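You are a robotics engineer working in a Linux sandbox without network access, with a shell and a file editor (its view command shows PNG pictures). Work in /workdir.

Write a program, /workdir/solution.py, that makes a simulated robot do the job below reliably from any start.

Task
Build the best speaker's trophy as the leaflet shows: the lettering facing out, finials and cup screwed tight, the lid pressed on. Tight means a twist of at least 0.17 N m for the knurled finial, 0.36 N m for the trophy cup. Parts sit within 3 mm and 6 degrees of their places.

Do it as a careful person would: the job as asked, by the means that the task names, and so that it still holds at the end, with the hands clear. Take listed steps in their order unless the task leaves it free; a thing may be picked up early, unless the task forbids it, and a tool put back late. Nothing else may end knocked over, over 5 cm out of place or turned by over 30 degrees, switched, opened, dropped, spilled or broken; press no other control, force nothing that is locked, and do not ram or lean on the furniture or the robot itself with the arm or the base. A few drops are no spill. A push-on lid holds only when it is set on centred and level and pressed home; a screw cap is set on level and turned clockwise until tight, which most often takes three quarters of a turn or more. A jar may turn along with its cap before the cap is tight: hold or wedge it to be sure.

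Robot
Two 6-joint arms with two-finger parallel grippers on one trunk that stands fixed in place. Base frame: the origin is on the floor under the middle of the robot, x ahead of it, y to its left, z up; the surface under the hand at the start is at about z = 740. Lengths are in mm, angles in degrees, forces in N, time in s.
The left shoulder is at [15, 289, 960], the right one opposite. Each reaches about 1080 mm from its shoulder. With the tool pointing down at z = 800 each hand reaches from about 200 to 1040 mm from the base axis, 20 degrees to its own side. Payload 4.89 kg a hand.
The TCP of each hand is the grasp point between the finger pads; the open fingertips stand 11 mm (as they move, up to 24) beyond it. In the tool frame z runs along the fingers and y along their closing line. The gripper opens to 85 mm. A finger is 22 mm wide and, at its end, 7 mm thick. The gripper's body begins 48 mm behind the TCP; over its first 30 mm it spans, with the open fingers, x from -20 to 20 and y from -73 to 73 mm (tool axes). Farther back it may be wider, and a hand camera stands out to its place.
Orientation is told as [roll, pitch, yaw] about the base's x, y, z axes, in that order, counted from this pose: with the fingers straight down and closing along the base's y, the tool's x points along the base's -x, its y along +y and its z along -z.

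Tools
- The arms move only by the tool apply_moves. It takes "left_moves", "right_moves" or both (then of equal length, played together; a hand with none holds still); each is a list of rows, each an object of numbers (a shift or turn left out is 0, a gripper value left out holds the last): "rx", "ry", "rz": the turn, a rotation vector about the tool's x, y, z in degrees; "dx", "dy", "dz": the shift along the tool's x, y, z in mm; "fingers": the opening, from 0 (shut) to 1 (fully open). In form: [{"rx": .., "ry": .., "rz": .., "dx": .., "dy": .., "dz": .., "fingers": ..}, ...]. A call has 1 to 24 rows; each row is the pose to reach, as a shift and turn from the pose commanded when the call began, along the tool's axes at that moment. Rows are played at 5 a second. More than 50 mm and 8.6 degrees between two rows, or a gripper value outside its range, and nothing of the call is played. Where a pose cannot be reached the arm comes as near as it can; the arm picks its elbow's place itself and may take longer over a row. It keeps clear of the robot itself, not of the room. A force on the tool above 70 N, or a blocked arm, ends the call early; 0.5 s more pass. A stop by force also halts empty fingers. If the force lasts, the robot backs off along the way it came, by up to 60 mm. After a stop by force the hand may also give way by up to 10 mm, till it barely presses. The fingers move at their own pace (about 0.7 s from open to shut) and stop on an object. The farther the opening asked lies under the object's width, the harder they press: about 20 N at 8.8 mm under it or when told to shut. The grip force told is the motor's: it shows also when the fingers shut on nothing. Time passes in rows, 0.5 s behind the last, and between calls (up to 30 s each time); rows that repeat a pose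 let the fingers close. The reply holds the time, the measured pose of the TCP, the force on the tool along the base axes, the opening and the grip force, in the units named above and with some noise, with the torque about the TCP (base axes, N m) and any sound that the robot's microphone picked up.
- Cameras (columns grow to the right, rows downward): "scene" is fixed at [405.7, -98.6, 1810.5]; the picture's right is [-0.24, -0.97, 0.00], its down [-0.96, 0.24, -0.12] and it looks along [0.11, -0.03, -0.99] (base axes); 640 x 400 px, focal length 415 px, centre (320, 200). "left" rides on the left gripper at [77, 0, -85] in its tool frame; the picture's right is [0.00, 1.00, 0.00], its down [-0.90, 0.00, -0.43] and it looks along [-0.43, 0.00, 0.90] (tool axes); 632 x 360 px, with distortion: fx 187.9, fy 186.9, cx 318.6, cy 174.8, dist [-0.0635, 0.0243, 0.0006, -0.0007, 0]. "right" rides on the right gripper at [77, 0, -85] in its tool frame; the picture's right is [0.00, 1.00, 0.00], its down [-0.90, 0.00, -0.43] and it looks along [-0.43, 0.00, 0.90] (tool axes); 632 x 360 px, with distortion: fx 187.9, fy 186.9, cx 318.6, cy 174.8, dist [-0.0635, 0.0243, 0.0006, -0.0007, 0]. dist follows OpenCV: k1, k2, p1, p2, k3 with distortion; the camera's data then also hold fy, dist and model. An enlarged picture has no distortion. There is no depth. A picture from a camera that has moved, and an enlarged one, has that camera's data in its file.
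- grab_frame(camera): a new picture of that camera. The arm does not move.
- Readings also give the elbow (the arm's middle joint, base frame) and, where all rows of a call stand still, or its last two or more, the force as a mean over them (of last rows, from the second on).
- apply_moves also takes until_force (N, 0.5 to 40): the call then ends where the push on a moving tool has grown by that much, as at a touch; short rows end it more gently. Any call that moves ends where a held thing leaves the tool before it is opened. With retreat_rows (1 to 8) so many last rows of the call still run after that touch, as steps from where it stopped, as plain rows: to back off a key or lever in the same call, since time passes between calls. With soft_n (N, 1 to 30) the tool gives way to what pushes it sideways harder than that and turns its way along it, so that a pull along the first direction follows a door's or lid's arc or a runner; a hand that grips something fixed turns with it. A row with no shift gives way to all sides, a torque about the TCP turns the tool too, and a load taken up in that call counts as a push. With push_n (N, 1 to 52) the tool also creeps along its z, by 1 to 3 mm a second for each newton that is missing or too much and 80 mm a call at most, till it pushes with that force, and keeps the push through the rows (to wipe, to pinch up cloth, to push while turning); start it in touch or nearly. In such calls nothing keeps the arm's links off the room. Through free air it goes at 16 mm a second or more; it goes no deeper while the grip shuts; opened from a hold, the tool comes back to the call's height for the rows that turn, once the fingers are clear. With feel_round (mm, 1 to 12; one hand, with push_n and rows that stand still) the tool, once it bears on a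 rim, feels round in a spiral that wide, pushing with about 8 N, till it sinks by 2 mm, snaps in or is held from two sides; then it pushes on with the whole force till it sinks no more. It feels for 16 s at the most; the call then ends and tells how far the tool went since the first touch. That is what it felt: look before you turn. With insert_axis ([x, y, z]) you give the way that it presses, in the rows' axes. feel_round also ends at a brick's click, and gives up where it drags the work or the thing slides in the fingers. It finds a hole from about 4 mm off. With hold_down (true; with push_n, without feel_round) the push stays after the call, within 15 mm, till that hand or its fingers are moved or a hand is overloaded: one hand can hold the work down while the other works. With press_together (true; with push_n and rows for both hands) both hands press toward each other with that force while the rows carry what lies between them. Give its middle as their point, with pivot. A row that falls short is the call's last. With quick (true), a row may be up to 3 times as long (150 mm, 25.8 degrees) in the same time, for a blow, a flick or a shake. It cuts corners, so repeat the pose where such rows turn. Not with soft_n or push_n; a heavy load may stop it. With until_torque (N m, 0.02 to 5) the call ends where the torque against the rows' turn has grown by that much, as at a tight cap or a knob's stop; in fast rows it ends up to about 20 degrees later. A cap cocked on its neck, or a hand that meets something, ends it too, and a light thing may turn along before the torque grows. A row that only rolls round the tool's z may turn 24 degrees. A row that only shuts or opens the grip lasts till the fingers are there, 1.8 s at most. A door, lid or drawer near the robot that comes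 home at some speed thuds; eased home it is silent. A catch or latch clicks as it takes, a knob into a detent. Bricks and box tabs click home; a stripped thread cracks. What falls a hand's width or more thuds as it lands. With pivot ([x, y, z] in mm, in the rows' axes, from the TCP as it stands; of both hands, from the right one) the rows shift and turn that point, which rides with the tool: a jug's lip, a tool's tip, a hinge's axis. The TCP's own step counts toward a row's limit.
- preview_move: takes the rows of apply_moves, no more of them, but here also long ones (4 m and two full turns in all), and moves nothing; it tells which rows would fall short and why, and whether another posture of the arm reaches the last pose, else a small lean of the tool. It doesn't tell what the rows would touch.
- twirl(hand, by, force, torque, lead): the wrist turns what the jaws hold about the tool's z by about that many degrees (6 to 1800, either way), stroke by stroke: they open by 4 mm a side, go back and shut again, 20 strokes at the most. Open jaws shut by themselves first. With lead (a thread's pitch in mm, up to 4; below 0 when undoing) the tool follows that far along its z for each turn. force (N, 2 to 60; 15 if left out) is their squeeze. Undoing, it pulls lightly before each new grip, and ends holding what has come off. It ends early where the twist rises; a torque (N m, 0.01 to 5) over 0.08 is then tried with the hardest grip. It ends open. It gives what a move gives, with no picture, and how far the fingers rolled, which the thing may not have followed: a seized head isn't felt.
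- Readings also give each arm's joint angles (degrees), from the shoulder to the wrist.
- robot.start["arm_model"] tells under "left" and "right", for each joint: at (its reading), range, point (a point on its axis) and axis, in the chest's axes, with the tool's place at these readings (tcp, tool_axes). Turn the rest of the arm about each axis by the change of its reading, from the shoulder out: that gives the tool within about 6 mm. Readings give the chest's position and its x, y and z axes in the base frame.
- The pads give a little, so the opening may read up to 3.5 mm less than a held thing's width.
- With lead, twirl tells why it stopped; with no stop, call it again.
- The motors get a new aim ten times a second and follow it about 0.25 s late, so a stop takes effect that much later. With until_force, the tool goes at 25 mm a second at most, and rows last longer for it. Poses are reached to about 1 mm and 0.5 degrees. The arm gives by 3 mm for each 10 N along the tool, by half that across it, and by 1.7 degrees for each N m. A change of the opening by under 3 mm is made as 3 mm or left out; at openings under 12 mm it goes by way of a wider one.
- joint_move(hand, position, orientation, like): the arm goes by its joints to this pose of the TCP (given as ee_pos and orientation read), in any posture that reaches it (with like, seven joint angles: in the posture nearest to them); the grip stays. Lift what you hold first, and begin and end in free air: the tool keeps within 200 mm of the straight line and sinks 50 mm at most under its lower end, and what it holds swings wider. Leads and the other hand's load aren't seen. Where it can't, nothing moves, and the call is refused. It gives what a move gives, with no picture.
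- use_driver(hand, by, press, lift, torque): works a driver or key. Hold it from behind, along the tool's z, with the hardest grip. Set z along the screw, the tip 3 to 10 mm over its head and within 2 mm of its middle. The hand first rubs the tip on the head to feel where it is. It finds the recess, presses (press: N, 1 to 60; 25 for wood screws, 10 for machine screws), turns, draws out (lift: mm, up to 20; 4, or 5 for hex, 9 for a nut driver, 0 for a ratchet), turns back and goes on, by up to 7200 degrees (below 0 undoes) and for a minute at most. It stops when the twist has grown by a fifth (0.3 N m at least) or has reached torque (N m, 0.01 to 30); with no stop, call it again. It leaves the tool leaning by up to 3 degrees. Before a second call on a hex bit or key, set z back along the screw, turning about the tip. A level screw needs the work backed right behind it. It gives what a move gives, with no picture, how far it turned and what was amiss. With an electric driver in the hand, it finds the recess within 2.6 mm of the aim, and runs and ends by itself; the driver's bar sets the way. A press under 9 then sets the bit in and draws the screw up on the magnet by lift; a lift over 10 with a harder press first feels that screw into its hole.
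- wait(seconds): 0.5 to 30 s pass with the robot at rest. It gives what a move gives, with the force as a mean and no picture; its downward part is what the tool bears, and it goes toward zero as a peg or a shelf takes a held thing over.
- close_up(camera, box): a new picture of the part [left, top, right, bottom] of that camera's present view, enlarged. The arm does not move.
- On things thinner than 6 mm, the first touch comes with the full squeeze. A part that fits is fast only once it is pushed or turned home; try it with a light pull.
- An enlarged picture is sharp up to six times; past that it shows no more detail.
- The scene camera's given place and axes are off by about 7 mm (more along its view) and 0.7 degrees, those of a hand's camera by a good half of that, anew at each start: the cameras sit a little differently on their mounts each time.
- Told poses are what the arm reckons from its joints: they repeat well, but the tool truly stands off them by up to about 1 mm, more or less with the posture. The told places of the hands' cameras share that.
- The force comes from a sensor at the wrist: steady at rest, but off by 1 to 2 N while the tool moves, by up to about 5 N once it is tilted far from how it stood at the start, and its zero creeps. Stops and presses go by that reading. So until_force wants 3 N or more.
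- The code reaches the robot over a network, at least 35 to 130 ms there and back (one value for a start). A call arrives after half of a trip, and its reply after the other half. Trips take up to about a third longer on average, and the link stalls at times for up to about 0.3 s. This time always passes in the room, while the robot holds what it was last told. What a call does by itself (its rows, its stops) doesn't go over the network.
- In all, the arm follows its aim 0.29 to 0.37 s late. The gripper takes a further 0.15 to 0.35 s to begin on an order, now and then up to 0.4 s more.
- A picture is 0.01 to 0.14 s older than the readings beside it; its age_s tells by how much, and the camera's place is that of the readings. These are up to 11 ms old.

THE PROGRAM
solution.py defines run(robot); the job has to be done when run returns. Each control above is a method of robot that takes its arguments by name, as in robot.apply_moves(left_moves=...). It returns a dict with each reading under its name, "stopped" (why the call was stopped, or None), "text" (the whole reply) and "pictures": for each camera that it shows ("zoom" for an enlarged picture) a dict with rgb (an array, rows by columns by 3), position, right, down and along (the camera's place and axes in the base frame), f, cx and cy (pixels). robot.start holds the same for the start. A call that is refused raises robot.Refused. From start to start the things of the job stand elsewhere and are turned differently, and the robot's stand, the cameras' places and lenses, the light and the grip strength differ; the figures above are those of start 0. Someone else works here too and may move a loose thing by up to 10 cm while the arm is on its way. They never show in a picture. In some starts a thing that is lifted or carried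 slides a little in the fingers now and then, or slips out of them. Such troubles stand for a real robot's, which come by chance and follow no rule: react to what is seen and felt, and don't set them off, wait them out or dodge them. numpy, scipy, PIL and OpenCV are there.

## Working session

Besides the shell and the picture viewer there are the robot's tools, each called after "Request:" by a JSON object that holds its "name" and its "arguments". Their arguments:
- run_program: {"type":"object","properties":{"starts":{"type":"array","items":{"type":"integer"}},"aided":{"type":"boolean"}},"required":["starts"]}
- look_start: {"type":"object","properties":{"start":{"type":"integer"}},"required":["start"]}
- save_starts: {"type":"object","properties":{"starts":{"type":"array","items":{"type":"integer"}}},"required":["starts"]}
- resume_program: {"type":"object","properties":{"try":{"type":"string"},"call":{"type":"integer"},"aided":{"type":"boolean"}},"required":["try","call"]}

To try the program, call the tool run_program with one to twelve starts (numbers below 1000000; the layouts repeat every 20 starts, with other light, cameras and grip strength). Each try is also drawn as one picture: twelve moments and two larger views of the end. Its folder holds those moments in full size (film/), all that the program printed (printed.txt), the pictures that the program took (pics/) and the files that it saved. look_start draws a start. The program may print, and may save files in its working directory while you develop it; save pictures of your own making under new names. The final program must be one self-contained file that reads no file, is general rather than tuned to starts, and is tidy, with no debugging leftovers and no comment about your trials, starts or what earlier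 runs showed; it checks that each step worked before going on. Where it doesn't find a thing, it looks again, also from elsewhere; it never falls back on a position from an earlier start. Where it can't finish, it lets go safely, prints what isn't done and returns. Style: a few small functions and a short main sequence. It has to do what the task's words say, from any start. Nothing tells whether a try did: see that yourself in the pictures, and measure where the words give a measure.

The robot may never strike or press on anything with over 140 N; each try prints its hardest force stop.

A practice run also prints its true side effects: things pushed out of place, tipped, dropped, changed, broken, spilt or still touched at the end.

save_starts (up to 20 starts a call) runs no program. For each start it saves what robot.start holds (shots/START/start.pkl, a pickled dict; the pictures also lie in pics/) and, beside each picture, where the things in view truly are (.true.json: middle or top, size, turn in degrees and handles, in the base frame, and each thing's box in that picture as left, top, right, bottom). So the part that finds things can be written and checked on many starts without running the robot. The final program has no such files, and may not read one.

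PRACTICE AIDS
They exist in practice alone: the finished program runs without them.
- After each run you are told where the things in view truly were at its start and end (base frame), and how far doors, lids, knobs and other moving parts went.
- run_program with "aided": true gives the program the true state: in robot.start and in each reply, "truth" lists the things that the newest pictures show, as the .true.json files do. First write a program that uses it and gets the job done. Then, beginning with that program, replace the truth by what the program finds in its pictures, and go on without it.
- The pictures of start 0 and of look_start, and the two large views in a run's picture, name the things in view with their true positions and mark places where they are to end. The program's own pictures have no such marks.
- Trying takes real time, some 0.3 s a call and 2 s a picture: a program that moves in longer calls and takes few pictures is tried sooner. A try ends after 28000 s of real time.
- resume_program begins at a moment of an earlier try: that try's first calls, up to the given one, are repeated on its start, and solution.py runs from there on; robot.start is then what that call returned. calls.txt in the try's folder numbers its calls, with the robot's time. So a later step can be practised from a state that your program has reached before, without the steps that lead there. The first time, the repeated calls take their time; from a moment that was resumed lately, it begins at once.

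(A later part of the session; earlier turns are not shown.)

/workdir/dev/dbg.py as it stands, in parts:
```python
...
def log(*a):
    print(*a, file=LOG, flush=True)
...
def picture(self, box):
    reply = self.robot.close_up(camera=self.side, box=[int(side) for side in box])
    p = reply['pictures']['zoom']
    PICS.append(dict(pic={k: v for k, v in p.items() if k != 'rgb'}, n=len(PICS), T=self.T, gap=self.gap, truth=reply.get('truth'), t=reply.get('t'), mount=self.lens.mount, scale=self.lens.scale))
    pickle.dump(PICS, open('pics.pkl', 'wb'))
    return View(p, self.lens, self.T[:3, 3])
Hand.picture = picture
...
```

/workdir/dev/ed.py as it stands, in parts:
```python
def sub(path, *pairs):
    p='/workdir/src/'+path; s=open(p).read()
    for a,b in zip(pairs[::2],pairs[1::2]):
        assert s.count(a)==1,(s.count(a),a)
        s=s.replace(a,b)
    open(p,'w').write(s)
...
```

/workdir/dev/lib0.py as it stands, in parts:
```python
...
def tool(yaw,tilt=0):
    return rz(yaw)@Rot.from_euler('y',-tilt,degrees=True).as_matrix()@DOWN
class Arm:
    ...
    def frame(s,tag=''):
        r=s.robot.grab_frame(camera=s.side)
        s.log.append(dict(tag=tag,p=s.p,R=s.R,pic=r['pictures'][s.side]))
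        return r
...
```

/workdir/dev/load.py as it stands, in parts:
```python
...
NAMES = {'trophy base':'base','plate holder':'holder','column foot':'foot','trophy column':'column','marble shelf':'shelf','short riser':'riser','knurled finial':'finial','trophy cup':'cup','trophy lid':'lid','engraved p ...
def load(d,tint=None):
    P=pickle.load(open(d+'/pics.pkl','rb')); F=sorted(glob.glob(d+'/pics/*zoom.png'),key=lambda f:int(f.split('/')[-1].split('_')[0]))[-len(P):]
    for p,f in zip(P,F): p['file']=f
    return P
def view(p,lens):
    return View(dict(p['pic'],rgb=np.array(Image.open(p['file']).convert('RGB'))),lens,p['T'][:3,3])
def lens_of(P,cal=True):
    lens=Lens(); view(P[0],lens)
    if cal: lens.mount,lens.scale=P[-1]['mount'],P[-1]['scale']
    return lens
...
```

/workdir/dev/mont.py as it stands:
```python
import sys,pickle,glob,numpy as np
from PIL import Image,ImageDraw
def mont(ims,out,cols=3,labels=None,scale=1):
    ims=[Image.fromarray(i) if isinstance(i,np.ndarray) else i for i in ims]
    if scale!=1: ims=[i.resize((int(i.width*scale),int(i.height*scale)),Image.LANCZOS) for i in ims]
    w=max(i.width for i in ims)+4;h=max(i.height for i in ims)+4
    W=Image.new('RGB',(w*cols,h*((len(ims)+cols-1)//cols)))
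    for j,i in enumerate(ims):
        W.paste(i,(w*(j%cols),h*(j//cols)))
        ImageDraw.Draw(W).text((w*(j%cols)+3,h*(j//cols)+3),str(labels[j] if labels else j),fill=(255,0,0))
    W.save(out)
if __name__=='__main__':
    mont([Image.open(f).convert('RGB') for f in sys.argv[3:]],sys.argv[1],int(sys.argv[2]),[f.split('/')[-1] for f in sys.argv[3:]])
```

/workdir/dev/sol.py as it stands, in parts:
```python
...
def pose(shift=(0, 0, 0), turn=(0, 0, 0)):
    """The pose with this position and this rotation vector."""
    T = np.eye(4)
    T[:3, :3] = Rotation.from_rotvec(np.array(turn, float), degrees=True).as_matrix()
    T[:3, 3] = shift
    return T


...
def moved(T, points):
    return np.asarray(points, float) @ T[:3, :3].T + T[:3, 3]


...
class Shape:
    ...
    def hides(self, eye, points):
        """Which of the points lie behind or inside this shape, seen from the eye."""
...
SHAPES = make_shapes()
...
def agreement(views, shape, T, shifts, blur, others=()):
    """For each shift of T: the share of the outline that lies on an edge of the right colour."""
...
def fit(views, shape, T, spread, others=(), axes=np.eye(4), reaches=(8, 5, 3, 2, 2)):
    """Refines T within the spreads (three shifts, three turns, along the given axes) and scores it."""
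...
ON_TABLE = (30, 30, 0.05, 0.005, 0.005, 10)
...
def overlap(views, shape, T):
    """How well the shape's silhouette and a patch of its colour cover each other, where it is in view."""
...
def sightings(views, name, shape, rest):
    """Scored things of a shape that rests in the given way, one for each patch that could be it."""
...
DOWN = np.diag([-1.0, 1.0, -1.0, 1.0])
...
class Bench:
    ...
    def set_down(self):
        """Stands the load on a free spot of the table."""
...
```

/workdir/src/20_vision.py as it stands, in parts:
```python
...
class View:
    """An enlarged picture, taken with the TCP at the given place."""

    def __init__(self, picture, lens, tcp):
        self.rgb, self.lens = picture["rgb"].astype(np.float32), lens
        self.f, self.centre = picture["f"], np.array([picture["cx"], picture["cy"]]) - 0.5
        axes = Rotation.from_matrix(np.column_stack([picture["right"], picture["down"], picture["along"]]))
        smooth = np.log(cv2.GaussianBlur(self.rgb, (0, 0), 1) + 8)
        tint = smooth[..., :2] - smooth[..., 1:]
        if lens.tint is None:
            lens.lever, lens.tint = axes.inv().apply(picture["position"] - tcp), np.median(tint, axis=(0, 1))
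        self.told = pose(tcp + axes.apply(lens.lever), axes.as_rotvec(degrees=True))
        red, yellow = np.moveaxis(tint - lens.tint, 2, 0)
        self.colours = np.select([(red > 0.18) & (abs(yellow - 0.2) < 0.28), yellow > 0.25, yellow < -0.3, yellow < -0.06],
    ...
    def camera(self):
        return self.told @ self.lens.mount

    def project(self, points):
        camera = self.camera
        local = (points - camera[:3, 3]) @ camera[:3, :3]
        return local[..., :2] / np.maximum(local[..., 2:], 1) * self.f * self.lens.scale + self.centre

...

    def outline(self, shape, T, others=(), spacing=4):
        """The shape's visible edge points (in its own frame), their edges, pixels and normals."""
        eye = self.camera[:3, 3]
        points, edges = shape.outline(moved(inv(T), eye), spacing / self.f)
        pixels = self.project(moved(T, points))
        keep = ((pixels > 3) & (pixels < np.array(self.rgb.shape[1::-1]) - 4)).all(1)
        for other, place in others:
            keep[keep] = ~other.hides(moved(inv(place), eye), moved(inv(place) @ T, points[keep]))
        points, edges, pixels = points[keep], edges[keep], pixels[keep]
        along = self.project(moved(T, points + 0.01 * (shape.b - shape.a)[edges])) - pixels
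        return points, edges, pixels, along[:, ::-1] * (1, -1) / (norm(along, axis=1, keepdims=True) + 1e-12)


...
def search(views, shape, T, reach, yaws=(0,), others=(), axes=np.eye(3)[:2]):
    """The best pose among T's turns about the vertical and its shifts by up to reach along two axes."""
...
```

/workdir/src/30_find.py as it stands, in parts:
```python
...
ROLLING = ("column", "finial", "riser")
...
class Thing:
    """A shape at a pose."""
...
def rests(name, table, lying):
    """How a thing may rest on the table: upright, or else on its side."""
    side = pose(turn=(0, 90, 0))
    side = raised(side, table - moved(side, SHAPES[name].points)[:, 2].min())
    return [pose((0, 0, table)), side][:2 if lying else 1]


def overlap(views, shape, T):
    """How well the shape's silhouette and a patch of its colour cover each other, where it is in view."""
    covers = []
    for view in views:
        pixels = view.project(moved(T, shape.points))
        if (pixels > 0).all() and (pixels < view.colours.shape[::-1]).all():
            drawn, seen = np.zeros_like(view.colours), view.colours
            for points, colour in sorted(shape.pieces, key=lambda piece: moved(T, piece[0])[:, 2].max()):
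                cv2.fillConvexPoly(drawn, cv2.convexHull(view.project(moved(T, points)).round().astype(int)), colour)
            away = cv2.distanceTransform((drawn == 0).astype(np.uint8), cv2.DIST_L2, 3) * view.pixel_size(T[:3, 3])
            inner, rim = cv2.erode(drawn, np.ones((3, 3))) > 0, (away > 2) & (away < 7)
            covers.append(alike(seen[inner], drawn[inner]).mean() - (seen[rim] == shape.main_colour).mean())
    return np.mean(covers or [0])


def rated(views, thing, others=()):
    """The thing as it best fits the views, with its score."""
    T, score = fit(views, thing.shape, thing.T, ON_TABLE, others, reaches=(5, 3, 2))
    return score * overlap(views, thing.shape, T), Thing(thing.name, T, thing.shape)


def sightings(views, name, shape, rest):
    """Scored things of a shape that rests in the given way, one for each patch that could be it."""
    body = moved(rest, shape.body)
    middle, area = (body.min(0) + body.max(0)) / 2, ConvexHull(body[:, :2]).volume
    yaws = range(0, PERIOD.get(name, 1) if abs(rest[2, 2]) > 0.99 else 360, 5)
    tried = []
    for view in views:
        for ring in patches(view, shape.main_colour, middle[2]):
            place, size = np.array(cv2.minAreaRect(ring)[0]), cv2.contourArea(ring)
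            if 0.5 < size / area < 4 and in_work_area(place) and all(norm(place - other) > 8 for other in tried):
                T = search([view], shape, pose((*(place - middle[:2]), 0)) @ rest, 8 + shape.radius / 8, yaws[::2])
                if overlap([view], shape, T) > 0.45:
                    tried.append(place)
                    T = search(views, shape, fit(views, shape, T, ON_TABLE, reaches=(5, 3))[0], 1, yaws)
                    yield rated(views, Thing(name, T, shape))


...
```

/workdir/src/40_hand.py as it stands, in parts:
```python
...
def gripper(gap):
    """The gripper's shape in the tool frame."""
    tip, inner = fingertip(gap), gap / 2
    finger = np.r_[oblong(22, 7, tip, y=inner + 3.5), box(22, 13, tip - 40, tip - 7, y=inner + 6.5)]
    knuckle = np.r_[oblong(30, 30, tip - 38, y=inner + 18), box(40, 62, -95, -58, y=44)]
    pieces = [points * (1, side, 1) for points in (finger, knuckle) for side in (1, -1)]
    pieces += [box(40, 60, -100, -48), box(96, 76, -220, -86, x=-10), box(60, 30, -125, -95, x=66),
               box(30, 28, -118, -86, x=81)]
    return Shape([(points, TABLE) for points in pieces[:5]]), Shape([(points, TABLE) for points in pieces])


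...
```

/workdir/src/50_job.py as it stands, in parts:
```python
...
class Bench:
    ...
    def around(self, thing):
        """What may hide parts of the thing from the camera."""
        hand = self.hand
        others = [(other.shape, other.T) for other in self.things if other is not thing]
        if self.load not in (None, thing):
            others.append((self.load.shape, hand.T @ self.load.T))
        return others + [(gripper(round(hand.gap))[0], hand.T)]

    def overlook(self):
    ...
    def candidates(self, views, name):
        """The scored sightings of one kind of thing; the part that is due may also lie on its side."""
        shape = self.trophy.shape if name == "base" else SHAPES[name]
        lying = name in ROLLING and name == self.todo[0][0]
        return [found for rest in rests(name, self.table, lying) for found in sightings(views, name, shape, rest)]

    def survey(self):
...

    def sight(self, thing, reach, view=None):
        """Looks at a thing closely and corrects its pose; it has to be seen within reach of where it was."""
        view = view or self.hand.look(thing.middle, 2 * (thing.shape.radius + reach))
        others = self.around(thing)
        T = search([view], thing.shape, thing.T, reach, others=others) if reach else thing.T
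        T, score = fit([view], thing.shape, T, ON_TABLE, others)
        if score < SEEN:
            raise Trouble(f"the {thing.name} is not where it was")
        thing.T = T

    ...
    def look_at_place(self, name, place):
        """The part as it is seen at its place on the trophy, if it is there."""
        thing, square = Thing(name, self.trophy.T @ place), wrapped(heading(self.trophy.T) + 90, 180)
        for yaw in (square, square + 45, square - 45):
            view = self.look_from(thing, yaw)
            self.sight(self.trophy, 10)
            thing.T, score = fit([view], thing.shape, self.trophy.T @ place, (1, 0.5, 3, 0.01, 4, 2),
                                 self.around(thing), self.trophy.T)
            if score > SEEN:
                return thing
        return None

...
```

```bash
cd /workdir; cat > dev/ev.sh <<'EOF'
#!/bin/bash
# one line per run: lower heights, troubles
for d in "$@"; do echo "$d: $(grep -E '=====|# lower|TROUBLE|SLID|# wind|snap|#> set_down' $d/log.txt | sed -E 's/===== (...).*/|\1/; s/ *# lower //; s/ *# TROUBLE in (\w+) .*/T:\1/; s/ *# ([0-9]+) SLID.* d (\[.*\]).*rot (.*)/SLID\1\2r\3/; s/ *# wind /w/; s/.*F [^ ]+ [^ ]+ ([0-9]+).*snap.*/snap\1/; s/.*set_down.*/DOWN/' | tr -s ' ' | tr '\n' ' ')"; done
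EOF
chmod +x dev/ev.sh; dev/ev.sh runs/017*; cd dev; python scan.py ../runs/017*; cd ..; grep -E '# scores|# survey' runs/017_start65/log.txt | cut -c1-330; grep -E 'check ' runs/017*/log.txt | grep ' d ' | cut -c6-16,25- | awk '{printf "%s %s %s %s%s%s%s | ", $4,$5,$6,$8,$9,$10,$11} END{print ""}'
```

```text
runs/017_start65: |pla 0.1 |bub 0.2 |foo 0.2 |foo T:pick -0.1 |col -0.2 |col -0.0 |she 0.3 |fin 0.1 w2147 |fin DOWN -0.2 -0.0 w2154 |ris -0.1 |cup T:take -0.0 w1081 |lid -0.3 snap13 
runs/017_start73: |pla -0.2 |bub 0.1 |foo SLID30[ 2.1 -0. -2.2]r1.2 T:put DOWN 0.7 -0.1 |foo SLID47[ 2.3 -0. -2.2]r1.2 T:put DOWN 0.4 -1.3 |col 0.1 |col 0.1 |she -0.2 |fin T:take 0.4 w1660 w470 |fin 0.2 w2181 |ris -0.7 |cup 0.1 w1084 |lid -0.1 snap15 
runs/017_start80: |pla 0.2 |bub 0.1 |foo 0.3 |foo 0.2 |col -0.0 |col -0.6 |she T:put -0.1 |fin SLID74[ 0.5 0. -8.2]r1.9 T:put DOWN -0.4 0.1 w2157 |fin -0.3 w2149 |ris -0.0 |cup -0.5 w1080 |lid -0.7 snap22 
start65 72:finial now [ 321. -170.  753.] t0; 84:cup now [ 507. -436.  769.] t0
start73 29:foot slid [-3. -1.  1.] t3; 32:foot now [ 380. -230.  745.] t0; 46:foot slid [-3.  0.  1.] t1; 49:foot now [470.  40. 745.] t0; 80:finial now [408. -42. 753.] t0
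start80 73:finial slid [-1.  1.  8.] t0; 76:finial now [560.  39. 753.] t0
  # scores bas0.71*
  # scores ris0.99* fin0.94* she0.86* col0.83* lid0.80* foo0.79* fin0.77* bas0.70* cup0.59* hol0.59* ris0.51 ris0.51 col0.49 col0.39 foo0.38 fin0.36 ris0.32 fin0.31
  # survey base(515,-179) riser(415,-420) finial(329,-388) shelf(708,-33) column(413,-36) lid(665,-472) foot(638,22) finial(618,-288) cup(557,-425) holder(694,-244) plate(685,-213) bubble(707,-292) leaflet(880,-180)
  # scores ris0.99* fin0.97* fin0.89* she0.85* col0.82* lid0.77* foo0.65* hol0.64* bas0.53* ris0.52 ris0.51 cup0.51* col0.49 col0.42* fin0.37 fin0.32
  # survey base(515,-179) riser(415,-420) finial(619,-288) finial(329,-388) shelf(708,-33) column(413,-35) lid(665,-472) foot(471,-339) holder(694,-244) cup(557,-426) column(441,75) leaflet(880,-180)
  # scores lid0.85* hol0.66* bas0.57* cup0.55*
  # survey base(515,-179) lid(666,-472) holder(694,-244) cup(507,-435) leaflet(880,-180)
check plate 0.80 [-0.10.1-1.8]yaw | check bubble 0.87 [0.0.30.1]yaw | check foot 0.84 [-0.2-0.-1.3]yaw | check foot 0.82 [-0.2-0.1-1.3]yaw | check column 1.00 [-0.2-0.3-0.6]yaw | check column 0.99 [-0.3-0.3-0.7]yaw | check shelf 0.92 [-0.4-0.1-0.7]yaw | check finial 1.00 [0.2-0.-0.9] | check finial 1.00 [0.1-0.-0.8] | check riser 0.91 [-0.6-0.1-0.6]yaw | check cup 0.78 [-0.30.7-1.3]yaw | check lid 0.79 [-0.30.4-0.7]yaw | check plate 0.84 [0.2-0.3-0.1] | check bubble 0.78 [0.2-0.30.3] | check foot 0.91 [0.2-0.30.2] | check foot 0.92 [-0.2-0.50.5]yaw | check column 0.98 [-0.30.30.2]yaw | check column 0.96 [-0.50.30.4]yaw | check shelf 0.89 [-0.40.30.1]yaw | check finial 0.97 [-0.0.1-0.3]yaw | check finial 0.91 [-0.-0.0.2]yaw | check riser 0.87 [-0.50.30.2]yaw | check cup 0.74 [-0.3-0.2-0.3]yaw | check lid 0.72 [-0.4-0.20.] | check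 plate 0.81 [0.40.2-0.4] | check bubble 0.85 [-0.30.30.2]yaw | check foot 0.92 [0.10.30.6]yaw | check foot 0.94 [0.20.2-0.1] | check column 0.96 [0.6-0.30.4] | check column 0.99 [-0.1-0.30.5]yaw | check shelf 0.09 [-0.-0.1-1.5]yaw | check shelf 0.10 [0.-0.1-1.5] | check shelf 0.12 [-0.2-0.-1.3]yaw | check shelf 0.87 [0.5-0.4-0.1] | check finial 0.97 [-0.2-0.-0.6]yaw | check finial 1.00 [0.1-0.1-0.9] | check riser 0.86 [0.2-0.4-0. | check cup 0.78 [0.40.1-0.3] | check lid 0.71 [0.40.20.1]yaw | 
```

```bash
cd /workdir; grep -B22 -A22 'TROUBLE' runs/017_start80/log.txt | sed -n 1,50p | cut -c1-200; echo; grep -B14 -A4 'fingers missed' runs/017_start73/log.txt | cut -c1-200
```

```text
t297.1 lower 651.5 -198.4 881.0 -50.6 0.1 0.0 g29.1/33 F 0.0 -0.1 -0.5 Q -0.01 0.01 0.01 j59 
t301.2 lower 651.6 -198.5 834.2 -50.6 0.1 0.0 g29.1/33 F -0.4 0.9 0.5 Q -0.14 -0.08 0.03 j59 !! stopped in row 18 TOUCH
  # lower -0.6
  # put 
t302.7 open_ 651.7 -198.5 834.2 -50.6 -0.2 -0.4 g43.9/0 F -0.1 0.4 -0.1 Q -0.06 -0.01 0.03 j59 
t304.4 let_g 652.0 -198.5 884.3 -50.6 -0.2 -0.4 g43.9/0 F -0.4 0.5 -1.1 Q -0.08 -0.06 0.00 j59 
t307.9 trave 555.3 -214.7 978.2 9.9 14.8 -0.3 g43.9/0 F -1.4 0.0 -0.8 Q -0.01 -0.23 0.00 j-2 
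  # 50 sight trophy 0.75 d [ 0.4  0.4 -0. ] yaw 0.1 rot 0.0
  # 50 check column 0.99 d [-0.1 -0.3  0.5] yaw -0.1 rot 0.1
  # check 
===== shelf (0, 12, 106)
  # roomiest room 15.0 [720.  67. 762. -58.   0.   0.]
  #> take ('shelf', array([720.5,  67.4, 762.2]))
t313.6 trave 720.0 67.0 845.0 -57.6 0.1 -0.1 g74.1/0 F -0.4 0.9 -0.1 Q -0.13 -0.04 0.02 j85 
  # 51 sight shelf 0.96 d [-0.   0.3  0. ] yaw 0.0 rot 0.0
t318.7 take 719.5 67.9 761.7 -57.6 0.1 -0.2 g74.1/0 F -0.2 0.2 0.6 Q -0.03 -0.03 0.01 j85 
t320.8 open_ 719.4 67.9 761.7 -57.6 0.1 -0.1 g52.0/33 F -0.8 -0.2 0.3 Q 0.14 -0.11 0.02 j85 
  # 52 take shelf 0.88 d [0.7 0.  0. ] yaw -0.0 rot 0.0
t322.6 take 719.2 67.7 781.5 -57.6 0.1 -0.1 g52.0/33 F -0.5 0.6 -3.3 Q -0.09 -0.06 0.00 j85 
  # pick 
  # roomiest room 15.0 [ 643. -146.  868.  100.    0.   -0.]
t324.4 trave 719.4 66.9 931.4 -57.2 0.3 -0.2 g0.0/25 F -0.4 0.1 0.0 Q -0.04 -0.04 0.02 j84 !! stopped in row 5 the held thing left the tool
  # TROUBLE in put the arm did not get through: stopped in row 5 (right hand): the held thing left the tool; the commanded pose is now the measured one
t326.1 let_g 719.5 67.2 981.5 -57.2 0.3 -0.2 g0.0/25 F -0.1 0.2 -0.5 Q -0.06 0.00 0.00 j84 
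t329.2 trave 465.0 -117.8 1201.6 -0.3 4.8 -0.2 g0.0/25 F -0.4 0.4 -0.2 Q -0.05 -0.04 0.00 j23 
t331.6 trave 432.6 -339.3 1172.4 -0.4 -20.3 0.1 g0.0/25 F 1.3 0.3 -0.1 Q -0.07 0.19 0.02 j-6 
t333.6 trave 576.3 -340.5 1156.0 -0.3 -5.2 -0.1 g0.0/25 F -0.1 0.5 -0.2 Q -0.09 -0.01 0.00 j-6 
t336.9 trave 579.0 50.0 1154.5 -0.2 -5.2 -0.1 g0.0/25 F 0.0 0.2 -0.5 Q -0.04 0.00 0.02 j30 
t338.9 trave 433.5 51.1 1171.8 -0.2 -20.3 0.0 g0.0/25 F 0.7 0.4 -0.1 Q -0.07 0.10 0.03 j33 
t340.9 trave 409.7 -99.6 1159.5 -0.5 -35.2 -0.1 g0.0/25 F 1.7 0.1 -0.7 Q -0.04 0.27 0.01 j17 
  # scores fin0.96* fin0.94* ris0.90* cup0.72* she0.71* hol0.70* bas0.53* lid0.40
  # survey base(631,-147) finial(498,-415) finial(678,-385) riser(650,-294) cup(625,-507) shelf(720,67) holder(757,-183) leaflet(916,-183)
t373.7 trave 544.0 -161.8 1034.7 9.5 14.4 -0.0 g0.0/25 F -1.3 0.3 -1.0 Q -0.08 -0.21 -0.02 j5 
  # 60 sight trophy 0.83 d [ 0.   0.3 -0. ] yaw 0.0 rot 0.0
  # 60 check shelf 0.09 d [-0.  -0.1 -1.5] yaw 1.2 rot 3.9
t377.1 trave 584.7 -225.9 1033.1 54.5 14.9 0.1 g0.0/25 F -1.6 0.6 -0.3 Q -0.08 -0.21 -0.07 j-52 
  # 62 sight trophy 0.74 d [-0.   0.2 -0. ] yaw -0.1 rot 0.0
  # 62 check shelf 0.10 d [ 0.  -0.1 -1.5] yaw -1.6 rot 4.0
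t381.9 trave 562.3 -87.1 1032.8 -35.3 15.0 -0.0 g0.0/25 F -0.9 0.0 0.6 Q 0.00 -0.14 0.05 j60 
  # 64 sight trophy 0.80 d [-0.  -0.4 -0. ] yaw 0.1 rot 0.0
  # 64 check shelf 0.12 d [-0.2 -0.  -1.3] yaw -1.5 rot 3.3
  # recover 
  # roomiest room 15.0 [720.  67. 762. 122.  -0.  -0.]
  #> take ('shelf', array([720.4,  66.9, 762.2]))
t388.3 trave 714.7 60.3 938.6 115.8 0.4 0.0 g74.4/0 F -0.2 -0.2 -0.4 Q 0.01 -0.04 0.00 j-89 
--
  # lower -0.1
  # put 
t413.6 open_ 641.9 -145.1 867.8 99.4 -0.2 0.0 g66.8/0 F -0.4 0.4 -0.1 Q -0.06 -0.06 0.01 j-86 
t415.3 let_g 642.0 -145.3 917.5 99.4 -0.1 0.0 g66.8/0 F -0.7 -0.4 -0.8 Q 0.04 -0.11 -0.01 j-86 

t526.6 let_g 550.7 -127.5 916.5 90.7 0.4 0.2 g65.7/0 F 0.1 0.2 -0.9 Q -0.02 0.02 -0.04 j-74 
t531.0 trave 453.1 -129.0 1034.9 0.3 14.9 0.4 g65.7/0 F -0.1 0.0 -0.1 Q 0.04 0.00 -0.05 j22 
  # 78 sight trophy 0.51 d [ 0.  -0.1  0. ] yaw -0.0 rot 0.0
  # 78 check shelf 0.89 d [-0.4  0.3  0.1] yaw 0.3 rot 0.2
  # check 
===== finial (-55, 12, 118)
  # roomiest room -3.8 [473. -89. 769.  30.   0.  -0.]
  # roomiest room 15.0 [470. -89. 771.   0.  15.   0.]
  #> take ('finial', array([473.5, -88.7, 753.3]))
t539.0 trave 468.5 -88.1 852.2 -0.2 14.6 0.2 g46.8/0 F -0.3 0.4 0.1 Q -0.03 -0.04 -0.05 j27 
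  # 79 sight finial 0.87 d [-0.5 -0.2  0. ] yaw 4.4 rot 0.0
t544.1 take 468.6 -88.5 771.3 4.3 14.7 0.6 g46.8/0 F -1.1 0.2 0.3 Q -0.01 -0.12 -0.04 j22 
t545.9 open_ 468.6 -88.5 771.4 4.3 14.7 0.6 g0.0/25 F -0.8 0.1 0.5 Q 0.01 -0.07 -0.04 j22 
t547.6 open_ 468.6 -88.5 771.4 4.3 14.7 0.6 g46.8/0 F -0.6 0.2 0.3 Q 0.00 -0.05 -0.05 j22 
  # TROUBLE in take the fingers missed the finial
t549.4 let_g 468.6 -88.3 821.0 4.3 14.7 0.6 g46.8/0 F -0.2 0.1 0.0 Q 0.00 -0.02 -0.05 j22 
t552.7 trave 465.8 -120.7 1200.1 -0.1 4.7 0.2 g46.8/0 F -0.4 -0.2 -0.4 Q 0.04 -0.06 -0.03 j22 
t555.2 trave 434.0 -340.6 1170.4 -0.1 -20.2 0.4 g46.8/0 F 1.3 0.0 -0.7 Q 0.00 0.18 0.01 j-7 
t557.2 trave 577.5 -340.9 1154.7 -0.2 -5.1 0.0 g46.8/0 F 0.0 -0.1 0.0 Q 0.03 -0.02 -0.02 j-6 
```

```bash
cd /workdir/dev; cat tfind.py; grep -hE 'sight (trophy|base)' ../runs/017*/log.txt ../runs/015_start66/log.txt | awk '{print $5}' | sort | head -12 | tr '\n' ' '; python - <<'EOF'
from load import *
P=load('../runs/017_start65'); lens=lens_of(P)
pal=np.array([[0,0,0],[255,200,0],[0,0,255],[200,200,200],[150,50,0]],np.uint8)
ims=[]
for i in (7,8,11):
    v=view(P[i],lens); ims+=[np.clip(v.rgb,0,255).astype(np.uint8),pal[v.colours]]
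ims.append(np.array(Image.open('../runs/017_start73/n078_sight_trophy.jpg')))
mont(ims,'../tmp/m.png',2)
EOF
```

```text
from load import *
wanted='base holder foot foot column column shelf riser finial finial cup lid'.split()
for d in sys.argv[1:]:
    P=load(d); lens=Lens()
    try: lens.__dict__=pickle.load(open(d+'/lens2.pkl','rb'))
    except FileNotFoundError: lens=lens_of(P)
    n=5 if '012' in d else 6
    V=[view(p,lens) for p in P[7:7+n]]; tr=list({(t['name'],tuple(t['centre'])):t for p in P[7:7+n] for t in p['truth']}.values()); t0=time.time()
    F=[f for n in sorted(set(wanted)) for f in sightings(V,n,SHAPES[n],pose((0,0,740)))]
    tk=best_apart(F,wanted); row=''
    for t in sorted(tr,key=lambda t:t['name']):
        n=NAMES.get(t['name'])
        if n not in wanted: continue
        c=[(norm(k.T[:2,3]-t['centre'][:2]),wrapped(heading(k.T)-t['yaw'],PERIOD.get(n,1)),[f[0] for f in F if f[1] is k][0]) for k in tk if k.name==n]
        c=min(c) if c else None
        rival=max([f[0] for f in F if f[1].name!=n and norm(f[1].T[:2,3]-t['centre'][:2])<30]+[0])
        row+=f' {n[:3]}:'+(f'{c[2]*100:.0f}/{rival*100:.0f}' if c and c[0]<12 and abs(c[1])<6 else f'BAD{np.array(c)}')
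    far=max([(f[0],f[1].name) for f in F if all(norm(f[1].T[:2,3]-t['centre'][:2])>30 for t in tr if t['name'] in NAMES)]+[(0,'')])
    print(d[-2:],row,'far %.2f %s'%far,round(time.time()-t0),flush=True)
0.51 0.63 0.63 0.65 0.66 0.66 0.66 0.68 0.68 0.68 0.69 0.69 
```

View /workdir/tmp/m.png

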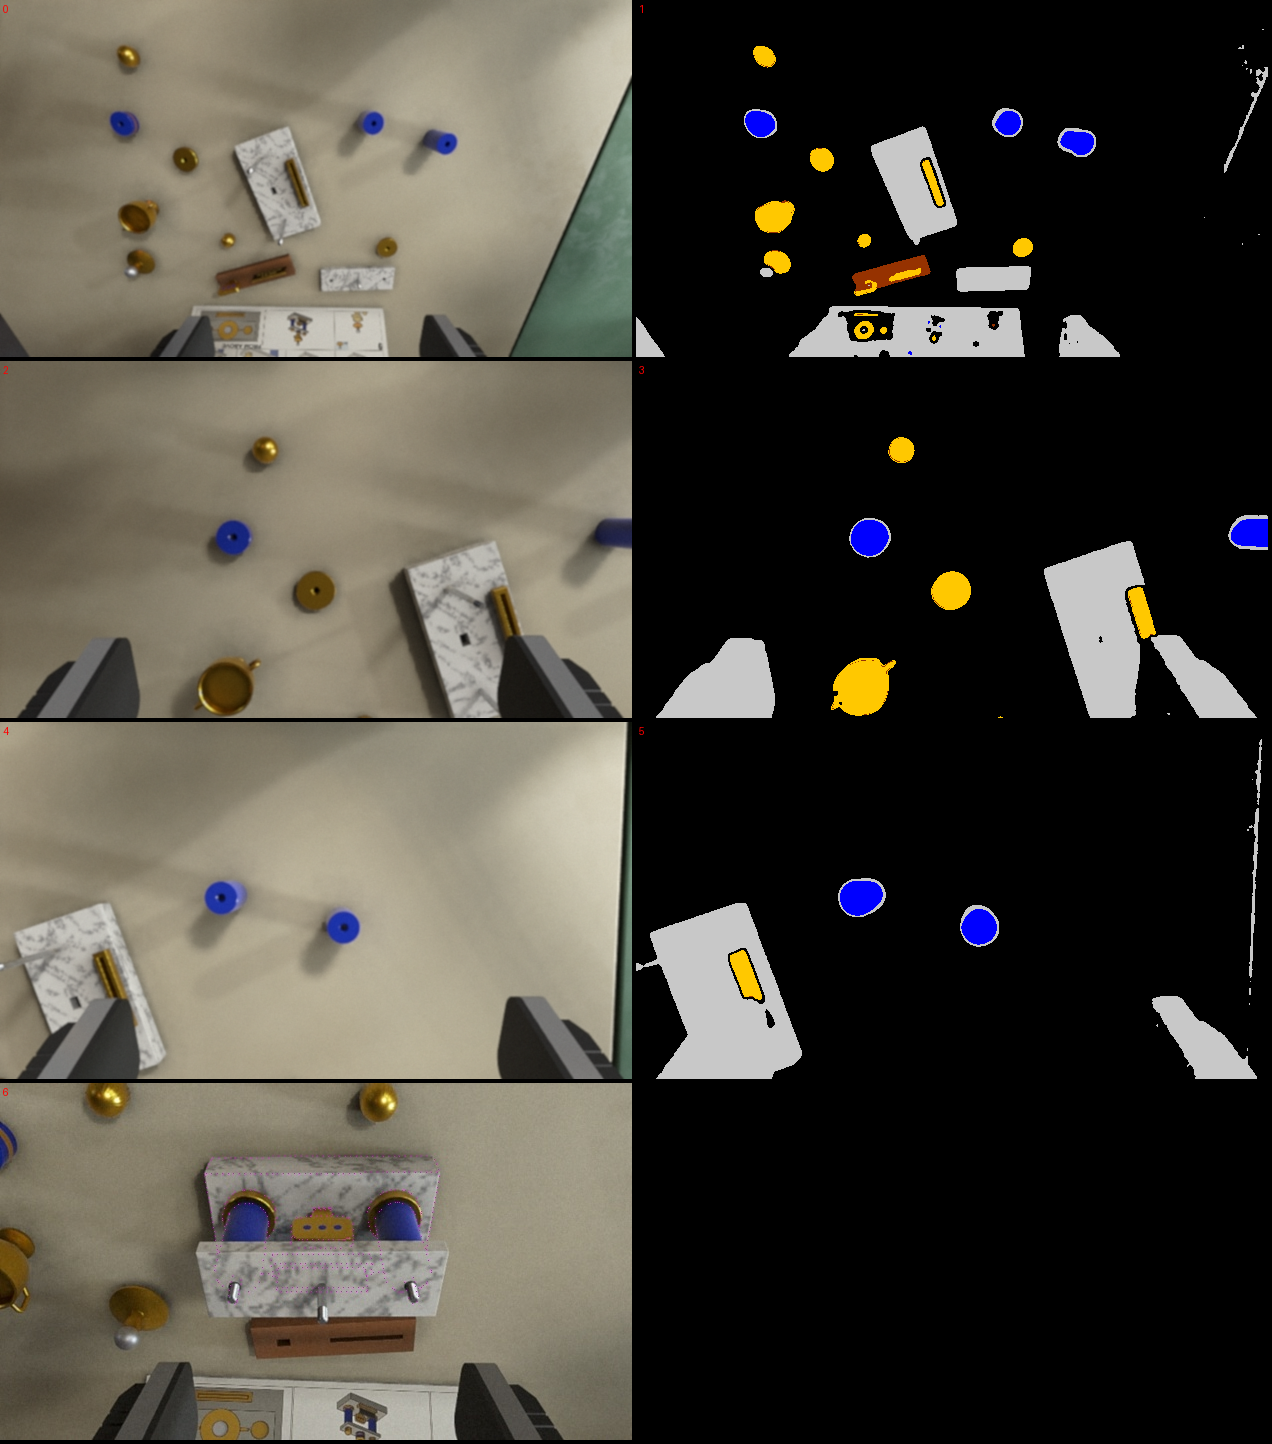

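```bash
cd /workdir/dev; export OMP_NUM_THREADS=1; cat > t15.py <<'EOF'
from load import *
d=sys.argv[1]; first=int(sys.argv[2]); P=load(d); lens=lens_of(P)
V=[view(p,lens) for p in P[first:first+6]]; tr=list({(t['name'],tuple(t['centre'])):t for p in P[first:first+6] for t in p['truth']}.values())
for t in tr:
    n=NAMES.get(t['name'])
    if n in sys.argv[3:] and t['foot_top_z'][0]<742:
        T=pose(t['centre'][:2]+[740],(0,0,t['yaw'])); S=SHAPES[n]
        T,s=fit(V,S,T,ON_TABLE,reaches=(5,3,2))
        print(n,t['centre'],T[:2,3].round(1),'%.2f'%s,'%.2f'%overlap(V,S,T),' '.join('%.2f/%.2f'%(agreement([v],S,T,np.zeros((1,3)),2)[0],overlap([v],S,T)) for v in V))
        print('    ',[('%.2f'%s,k.T[:2,3].round()) for s,k in sightings(V,n,S,pose((0,0,740))) if norm(k.T[:2,3]-T[:2,3])<30])
EOF
python t15.py ../runs/017_start65 7 foot column cup riser; python t15.py ../runs/017_start80 53 lid cup
```

```text
foot [470.0, -340.0, 745.0] [ 470.6 -339. ] 0.58 0.65 0.75/0.96 0.90/1.00 0.00/0.00 0.00/0.00 0.00/0.00 0.02/0.00
     [('0.37', array([ 470., -339.]))]
column [413.0, -37.0, 774.0] [413.3 -35.7] 0.87 0.95 0.80/0.91 0.81/0.00 0.00/0.00 0.00/0.00 1.00/1.00 0.84/0.93
     [('0.85', array([413., -36.]))]
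foot [637.0, 21.0, 745.0] [637.5  21.6] 0.80 0.99 0.73/0.99 0.00/0.00 0.00/0.00 0.84/0.99 0.00/0.00 0.00/0.00
     [('0.79', array([638.,  22.]))]
column [441.0, 74.0, 774.0] [441.   74.6] 0.57 0.70 0.68/0.93 0.00/0.00 0.00/0.00 0.00/0.00 0.86/0.93 0.11/0.23
     [('0.39', array([441.,  75.]))]
riser [414.0, -421.0, 751.0] [ 414.9 -420.2] 1.00 0.99 1.00/0.98 1.00/1.00 0.00/0.00 0.00/0.00 0.00/0.00 0.99/0.99
     [('0.99', array([ 415., -420.]))]
cup [556.0, -427.0, 769.0] [ 557.  -425.5] 0.61 0.97 0.65/0.97 0.76/0.96 0.76/0.96 0.00/0.00 0.00/0.00 0.02/0.00
     [('0.58', array([ 557., -425.]))]
cup [624.0, -507.0, 769.0] [ 624.4 -506.7] 0.77 0.99 0.74/1.00 0.00/0.00 0.80/0.98 0.00/0.00 0.00/0.00 0.00/0.00
     [('0.72', array([ 624., -507.]))]
lid [562.0, -312.0, 769.0] [ 562.3 -312.2] 0.56 0.70 0.93/0.94 0.09/0.23 0.97/0.93 0.00/0.00 0.00/0.00 0.13/0.00
     [('0.39', array([ 562., -312.]))]
```

```bash
cd /workdir/dev; export OMP_NUM_THREADS=1; python - <<'EOF'
from ed import *
sub('20_vision.py',
'''    """An enlarged picture, taken with the TCP at the given place."""

    def __init__(self, picture, lens, tcp):
        self.rgb, self.lens = picture["rgb"].astype(np.float32), lens
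''','''    """An enlarged picture, taken with the tool at the given pose and fingers of the given shape."""

    def __init__(self, picture, lens, tool, fingers):
        self.rgb, self.lens, self.fingers, tcp = picture["rgb"].astype(np.float32), lens, (fingers, tool), tool[:3, 3]
''',
'''    def outline(self, shape, T, others=(), spacing=4):
        """The shape's visible edge points (in its own frame), their edges, pixels and normals."""
        eye = self.camera[:3, 3]
        points, edges = shape.outline(moved(inv(T), eye), spacing / self.f)
        pixels = self.project(moved(T, points))
        keep = ((pixels > 3) & (pixels < np.array(self.rgb.shape[1::-1]) - 4)).all(1)
        for other, place in others:
            keep[keep] = ~other.hides(moved(inv(place), eye), moved(inv(place) @ T, points[keep]))
        points, edges, pixels = points[keep], edges[keep], pixels[keep]
''','''    def shows(self, points, others):
        """Which of the points are in the picture, and neither behind the fingers nor behind other shapes."""
        pixels = self.project(points)
        shown = ((pixels > 3) & (pixels < np.array(self.rgb.shape[1::-1]) - 4)).all(1)
        for shape, T in (self.fingers, *others):
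            shown[shown] = ~shape.hides(moved(inv(T), self.camera[:3, 3]), moved(inv(T), points[shown]))
        return shown

    def outline(self, shape, T, others=(), spacing=4):
        """The shape's visible edge points (in its own frame), their edges, pixels and normals."""
        points, edges = shape.outline(moved(inv(T), self.camera[:3, 3]), spacing / self.f)
        shown = self.shows(moved(T, points), others)
        points, edges, pixels = points[shown], edges[shown], self.project(moved(T, points[shown]))
''')
sub('30_find.py',
'def overlap(views, shape, T):','def overlap(views, shape, T, others):',
'''        pixels = view.project(moved(T, shape.points))
        if (pixels > 0).all() and (pixels < view.colours.shape[::-1]).all():
''','''        if view.shows(moved(T, shape.skin), others).mean() > 0.97:
''',
'overlap(views, thing.shape, T), Thing','overlap(views, thing.shape, T, others), Thing',
'def sightings(views, name, shape, rest):','def sightings(views, name, shape, rest, others=()):',
'''                if overlap([view], shape, T) > 0.45:
                    tried.append(place)
                    T = search(views, shape, fit(views, shape, T, ON_TABLE, reaches=(5, 3))[0], 1, yaws)
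                    yield rated(views, Thing(name, T, shape))
''','''                if overlap([view], shape, T, others) > 0.45:
                    tried.append(place)
                    T = search(views, shape, fit(views, shape, T, ON_TABLE, others, reaches=(5, 3))[0], 1, yaws)
                    yield rated(views, Thing(name, T, shape), others)
''')
sub('40_hand.py','self.lens, self.T[:3, 3])','self.lens, self.T, gripper(round(self.gap))[0])',
'''"""The gripper's shape in the tool frame."""''','''"""The shapes, in the tool frame, of the fingers and of the whole gripper."""''')
sub('50_job.py',
'''        hand = self.hand
        others = [(other.shape, other.T) for other in self.things if other is not thing]
        if self.load not in (None, thing):
            others.append((self.load.shape, hand.T @ self.load.T))
        return others + [(gripper(round(hand.gap))[0], hand.T)]
''','''        held = [] if self.load in (None, thing) else [(self.load.shape, self.hand.T @ self.load.T)]
        return held + [(other.shape, other.T) for other in self.things if other is not thing]
''',
'''        shape = self.trophy.shape if name == "base" else SHAPES[name]
        lying = name in ROLLING and name == self.todo[0][0]
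        return [found for rest in rests(name, self.table, lying) for found in sightings(views, name, shape, rest)]
''','''        shape, others = (self.trophy.shape, []) if name == "base" else (SHAPES[name], [(self.trophy.shape, self.trophy.T)])
        lying = name in ROLLING and name == self.todo[0][0]
        return [found for rest in rests(name, self.table, lying) for found in sightings(views, name, shape, rest, others)]
''',
'''    def sight(self, thing, reach, view=None):''','''    def sight(self, thing, reach, view=None, behind=()):''',
'''        others = self.around(thing)
        T = search([view]''','''        others = [*self.around(thing), *behind]
        T = search([view]''',
'''            self.sight(self.trophy, 10)
''','''            self.sight(self.trophy, 10, behind=[(thing.shape, self.trophy.T @ place)])
''')
EOF
sed -i 's/return View(p, self.lens, self.T\[:3, 3\])/return View(p, self.lens, self.T, gripper(round(self.gap))[0])/' dbg.py
sed -i "s/lens,p\['T'\]\[:3,3\])/lens,p['T'],gripper(round(p['gap']))[0])/" load.py
python build.py dbg.py; sed -i 's/overlap(V,S,T)/overlap(V,S,T,())/; s/overlap(\[v\],S,T)/overlap([v],S,T,())/' t15.py;  python t15.py ../runs/017_start65 7 foot column cup; python t15.py ../runs/017_start80 53 lid; (python tfind.py ../runs/017* ../runs/015_start66 & python tfind.py ../runs/012_start3[2-9]; wait)
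```

```text
foot [470.0, -340.0, 745.0] [ 470.6 -338.9] 0.83 0.98 0.75/0.96 0.90/1.00 0.00/0.00 0.00/0.00 0.00/0.00 0.00/0.00
     [('0.79', array([ 470., -339.]))]
column [413.0, -37.0, 774.0] [413.3 -35.7] 0.87 0.95 0.80/0.91 0.81/0.00 0.00/0.00 0.00/0.00 1.00/1.00 0.84/0.93
     [('0.85', array([413., -36.]))]
foot [637.0, 21.0, 745.0] [637.5  21.6] 0.80 0.99 0.73/0.99 0.00/0.00 0.00/0.00 0.84/0.99 0.00/0.00 0.00/0.00
     [('0.79', array([638.,  22.]))]
column [441.0, 74.0, 774.0] [441.   74.7] 0.79 0.93 0.68/0.93 0.00/0.00 0.00/0.00 0.00/0.00 0.86/0.93 0.00/0.00
     [('0.59', array([441.,  75.]))]
cup [556.0, -427.0, 769.0] [ 557.  -425.5] 0.73 0.97 0.65/0.97 0.76/0.96 0.76/0.96 0.00/0.00 0.00/0.00 0.00/0.00
     [('0.68', array([ 557., -425.]))]
lid [562.0, -312.0, 769.0] [ 562.3 -312.2] 0.95 0.93 0.93/0.94 0.00/0.00 0.96/0.93 0.00/0.00 0.00/0.00 0.00/0.00
     [('0.88', array([ 562., -312.]))]
65  foo:79/31 foo:79/36 fin:77/0 fin:95/0 she:86/0 hol:59/23 ris:99/51 bas:75/0 col:85/51 col:59/44 cup:68/16 lid:80/30 far 0.17 foot 56
32  foo:98/32 foo:96/33 fin:100/0 fin:94/14 she:91/8 hol:66/27 ris:89/41 bas:78/17 col:93/64 col:93/26 cup:78/12 lid:81/25 far 0.23 foot 64
73  foo:91/28 foo:96/31 fin:94/0 fin:83/0 she:86/0 ris:99/44 bas:72/18 col:93/54 col:84/23 cup:74/21 lid:73/22 far 0.66 holder 59
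33  foo:93/28 foo:98/30 fin:95/0 fin:94/0 she:86/0 ris:95/27 bas:74/23 col:91/40 col:87/23 cup:76/21 lid:75/23 far 0.71 holder 54
34  foo:93/31 foo:100/37 fin:99/0 fin:93/0 she:85/0 hol:64/27 ris:86/39 bas:72/6 col:91/41 col:84/41 cup:75/20 lid:85/22 far 0.14 foot 52
80  foo:96/27 foo:90/32 fin:96/14 fin:97/10 she:76/0 ris:91/21 bas:74/8 col:72/34 col:92/35 cup:75/18 lid:84/10 far 0.61 holder 64
35  foo:85/32 foo:90/26 fin:90/0 fin:95/16 she:81/0 hol:56/28 ris:96/68 bas:66/0 col:89/37 col:67/37 cup:68/21 lid:79/27 far 0.20 foot 64
66  foo:82/29 foo:95/38 fin:88/0 fin:96/0 she:79/0 ris:84/48 bas:78/15 col:87/36 col:82/49 cup:70/22 lid:77/15 far 0.29 foot 80
36  foo:100/39 foo:95/26 fin:87/0 fin:85/0 she:78/0 hol:58/23 ris:94/52 bas:78/0 col:82/43 col:83/35 cup:73/15 lid:77/20 far 0.17 foot 70
37  foo:77/42 foo:87/31 fin:86/0 fin:93/0 she:72/0 hol:52/22 ris:83/15 bas:70/0 col:85/36 col:91/30 cup:75/15 lid:85/21 far 0.21 foot 52
38  foo:94/40 foo:97/35 fin:99/0 fin:86/0 she:73/0 hol:65/0 ris:74/13 bas:74/18 col:93/44 col:68/21 cup:78/22 lid:79/23 far 0.15 foot 42
39  foo:94/35 foo:96/36 fin:93/15 fin:75/0 she:87/9 ris:93/23 bas:80/0 col:94/21 col:90/33 cup:78/15 lid:85/28 far 0.63 holder 42
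```

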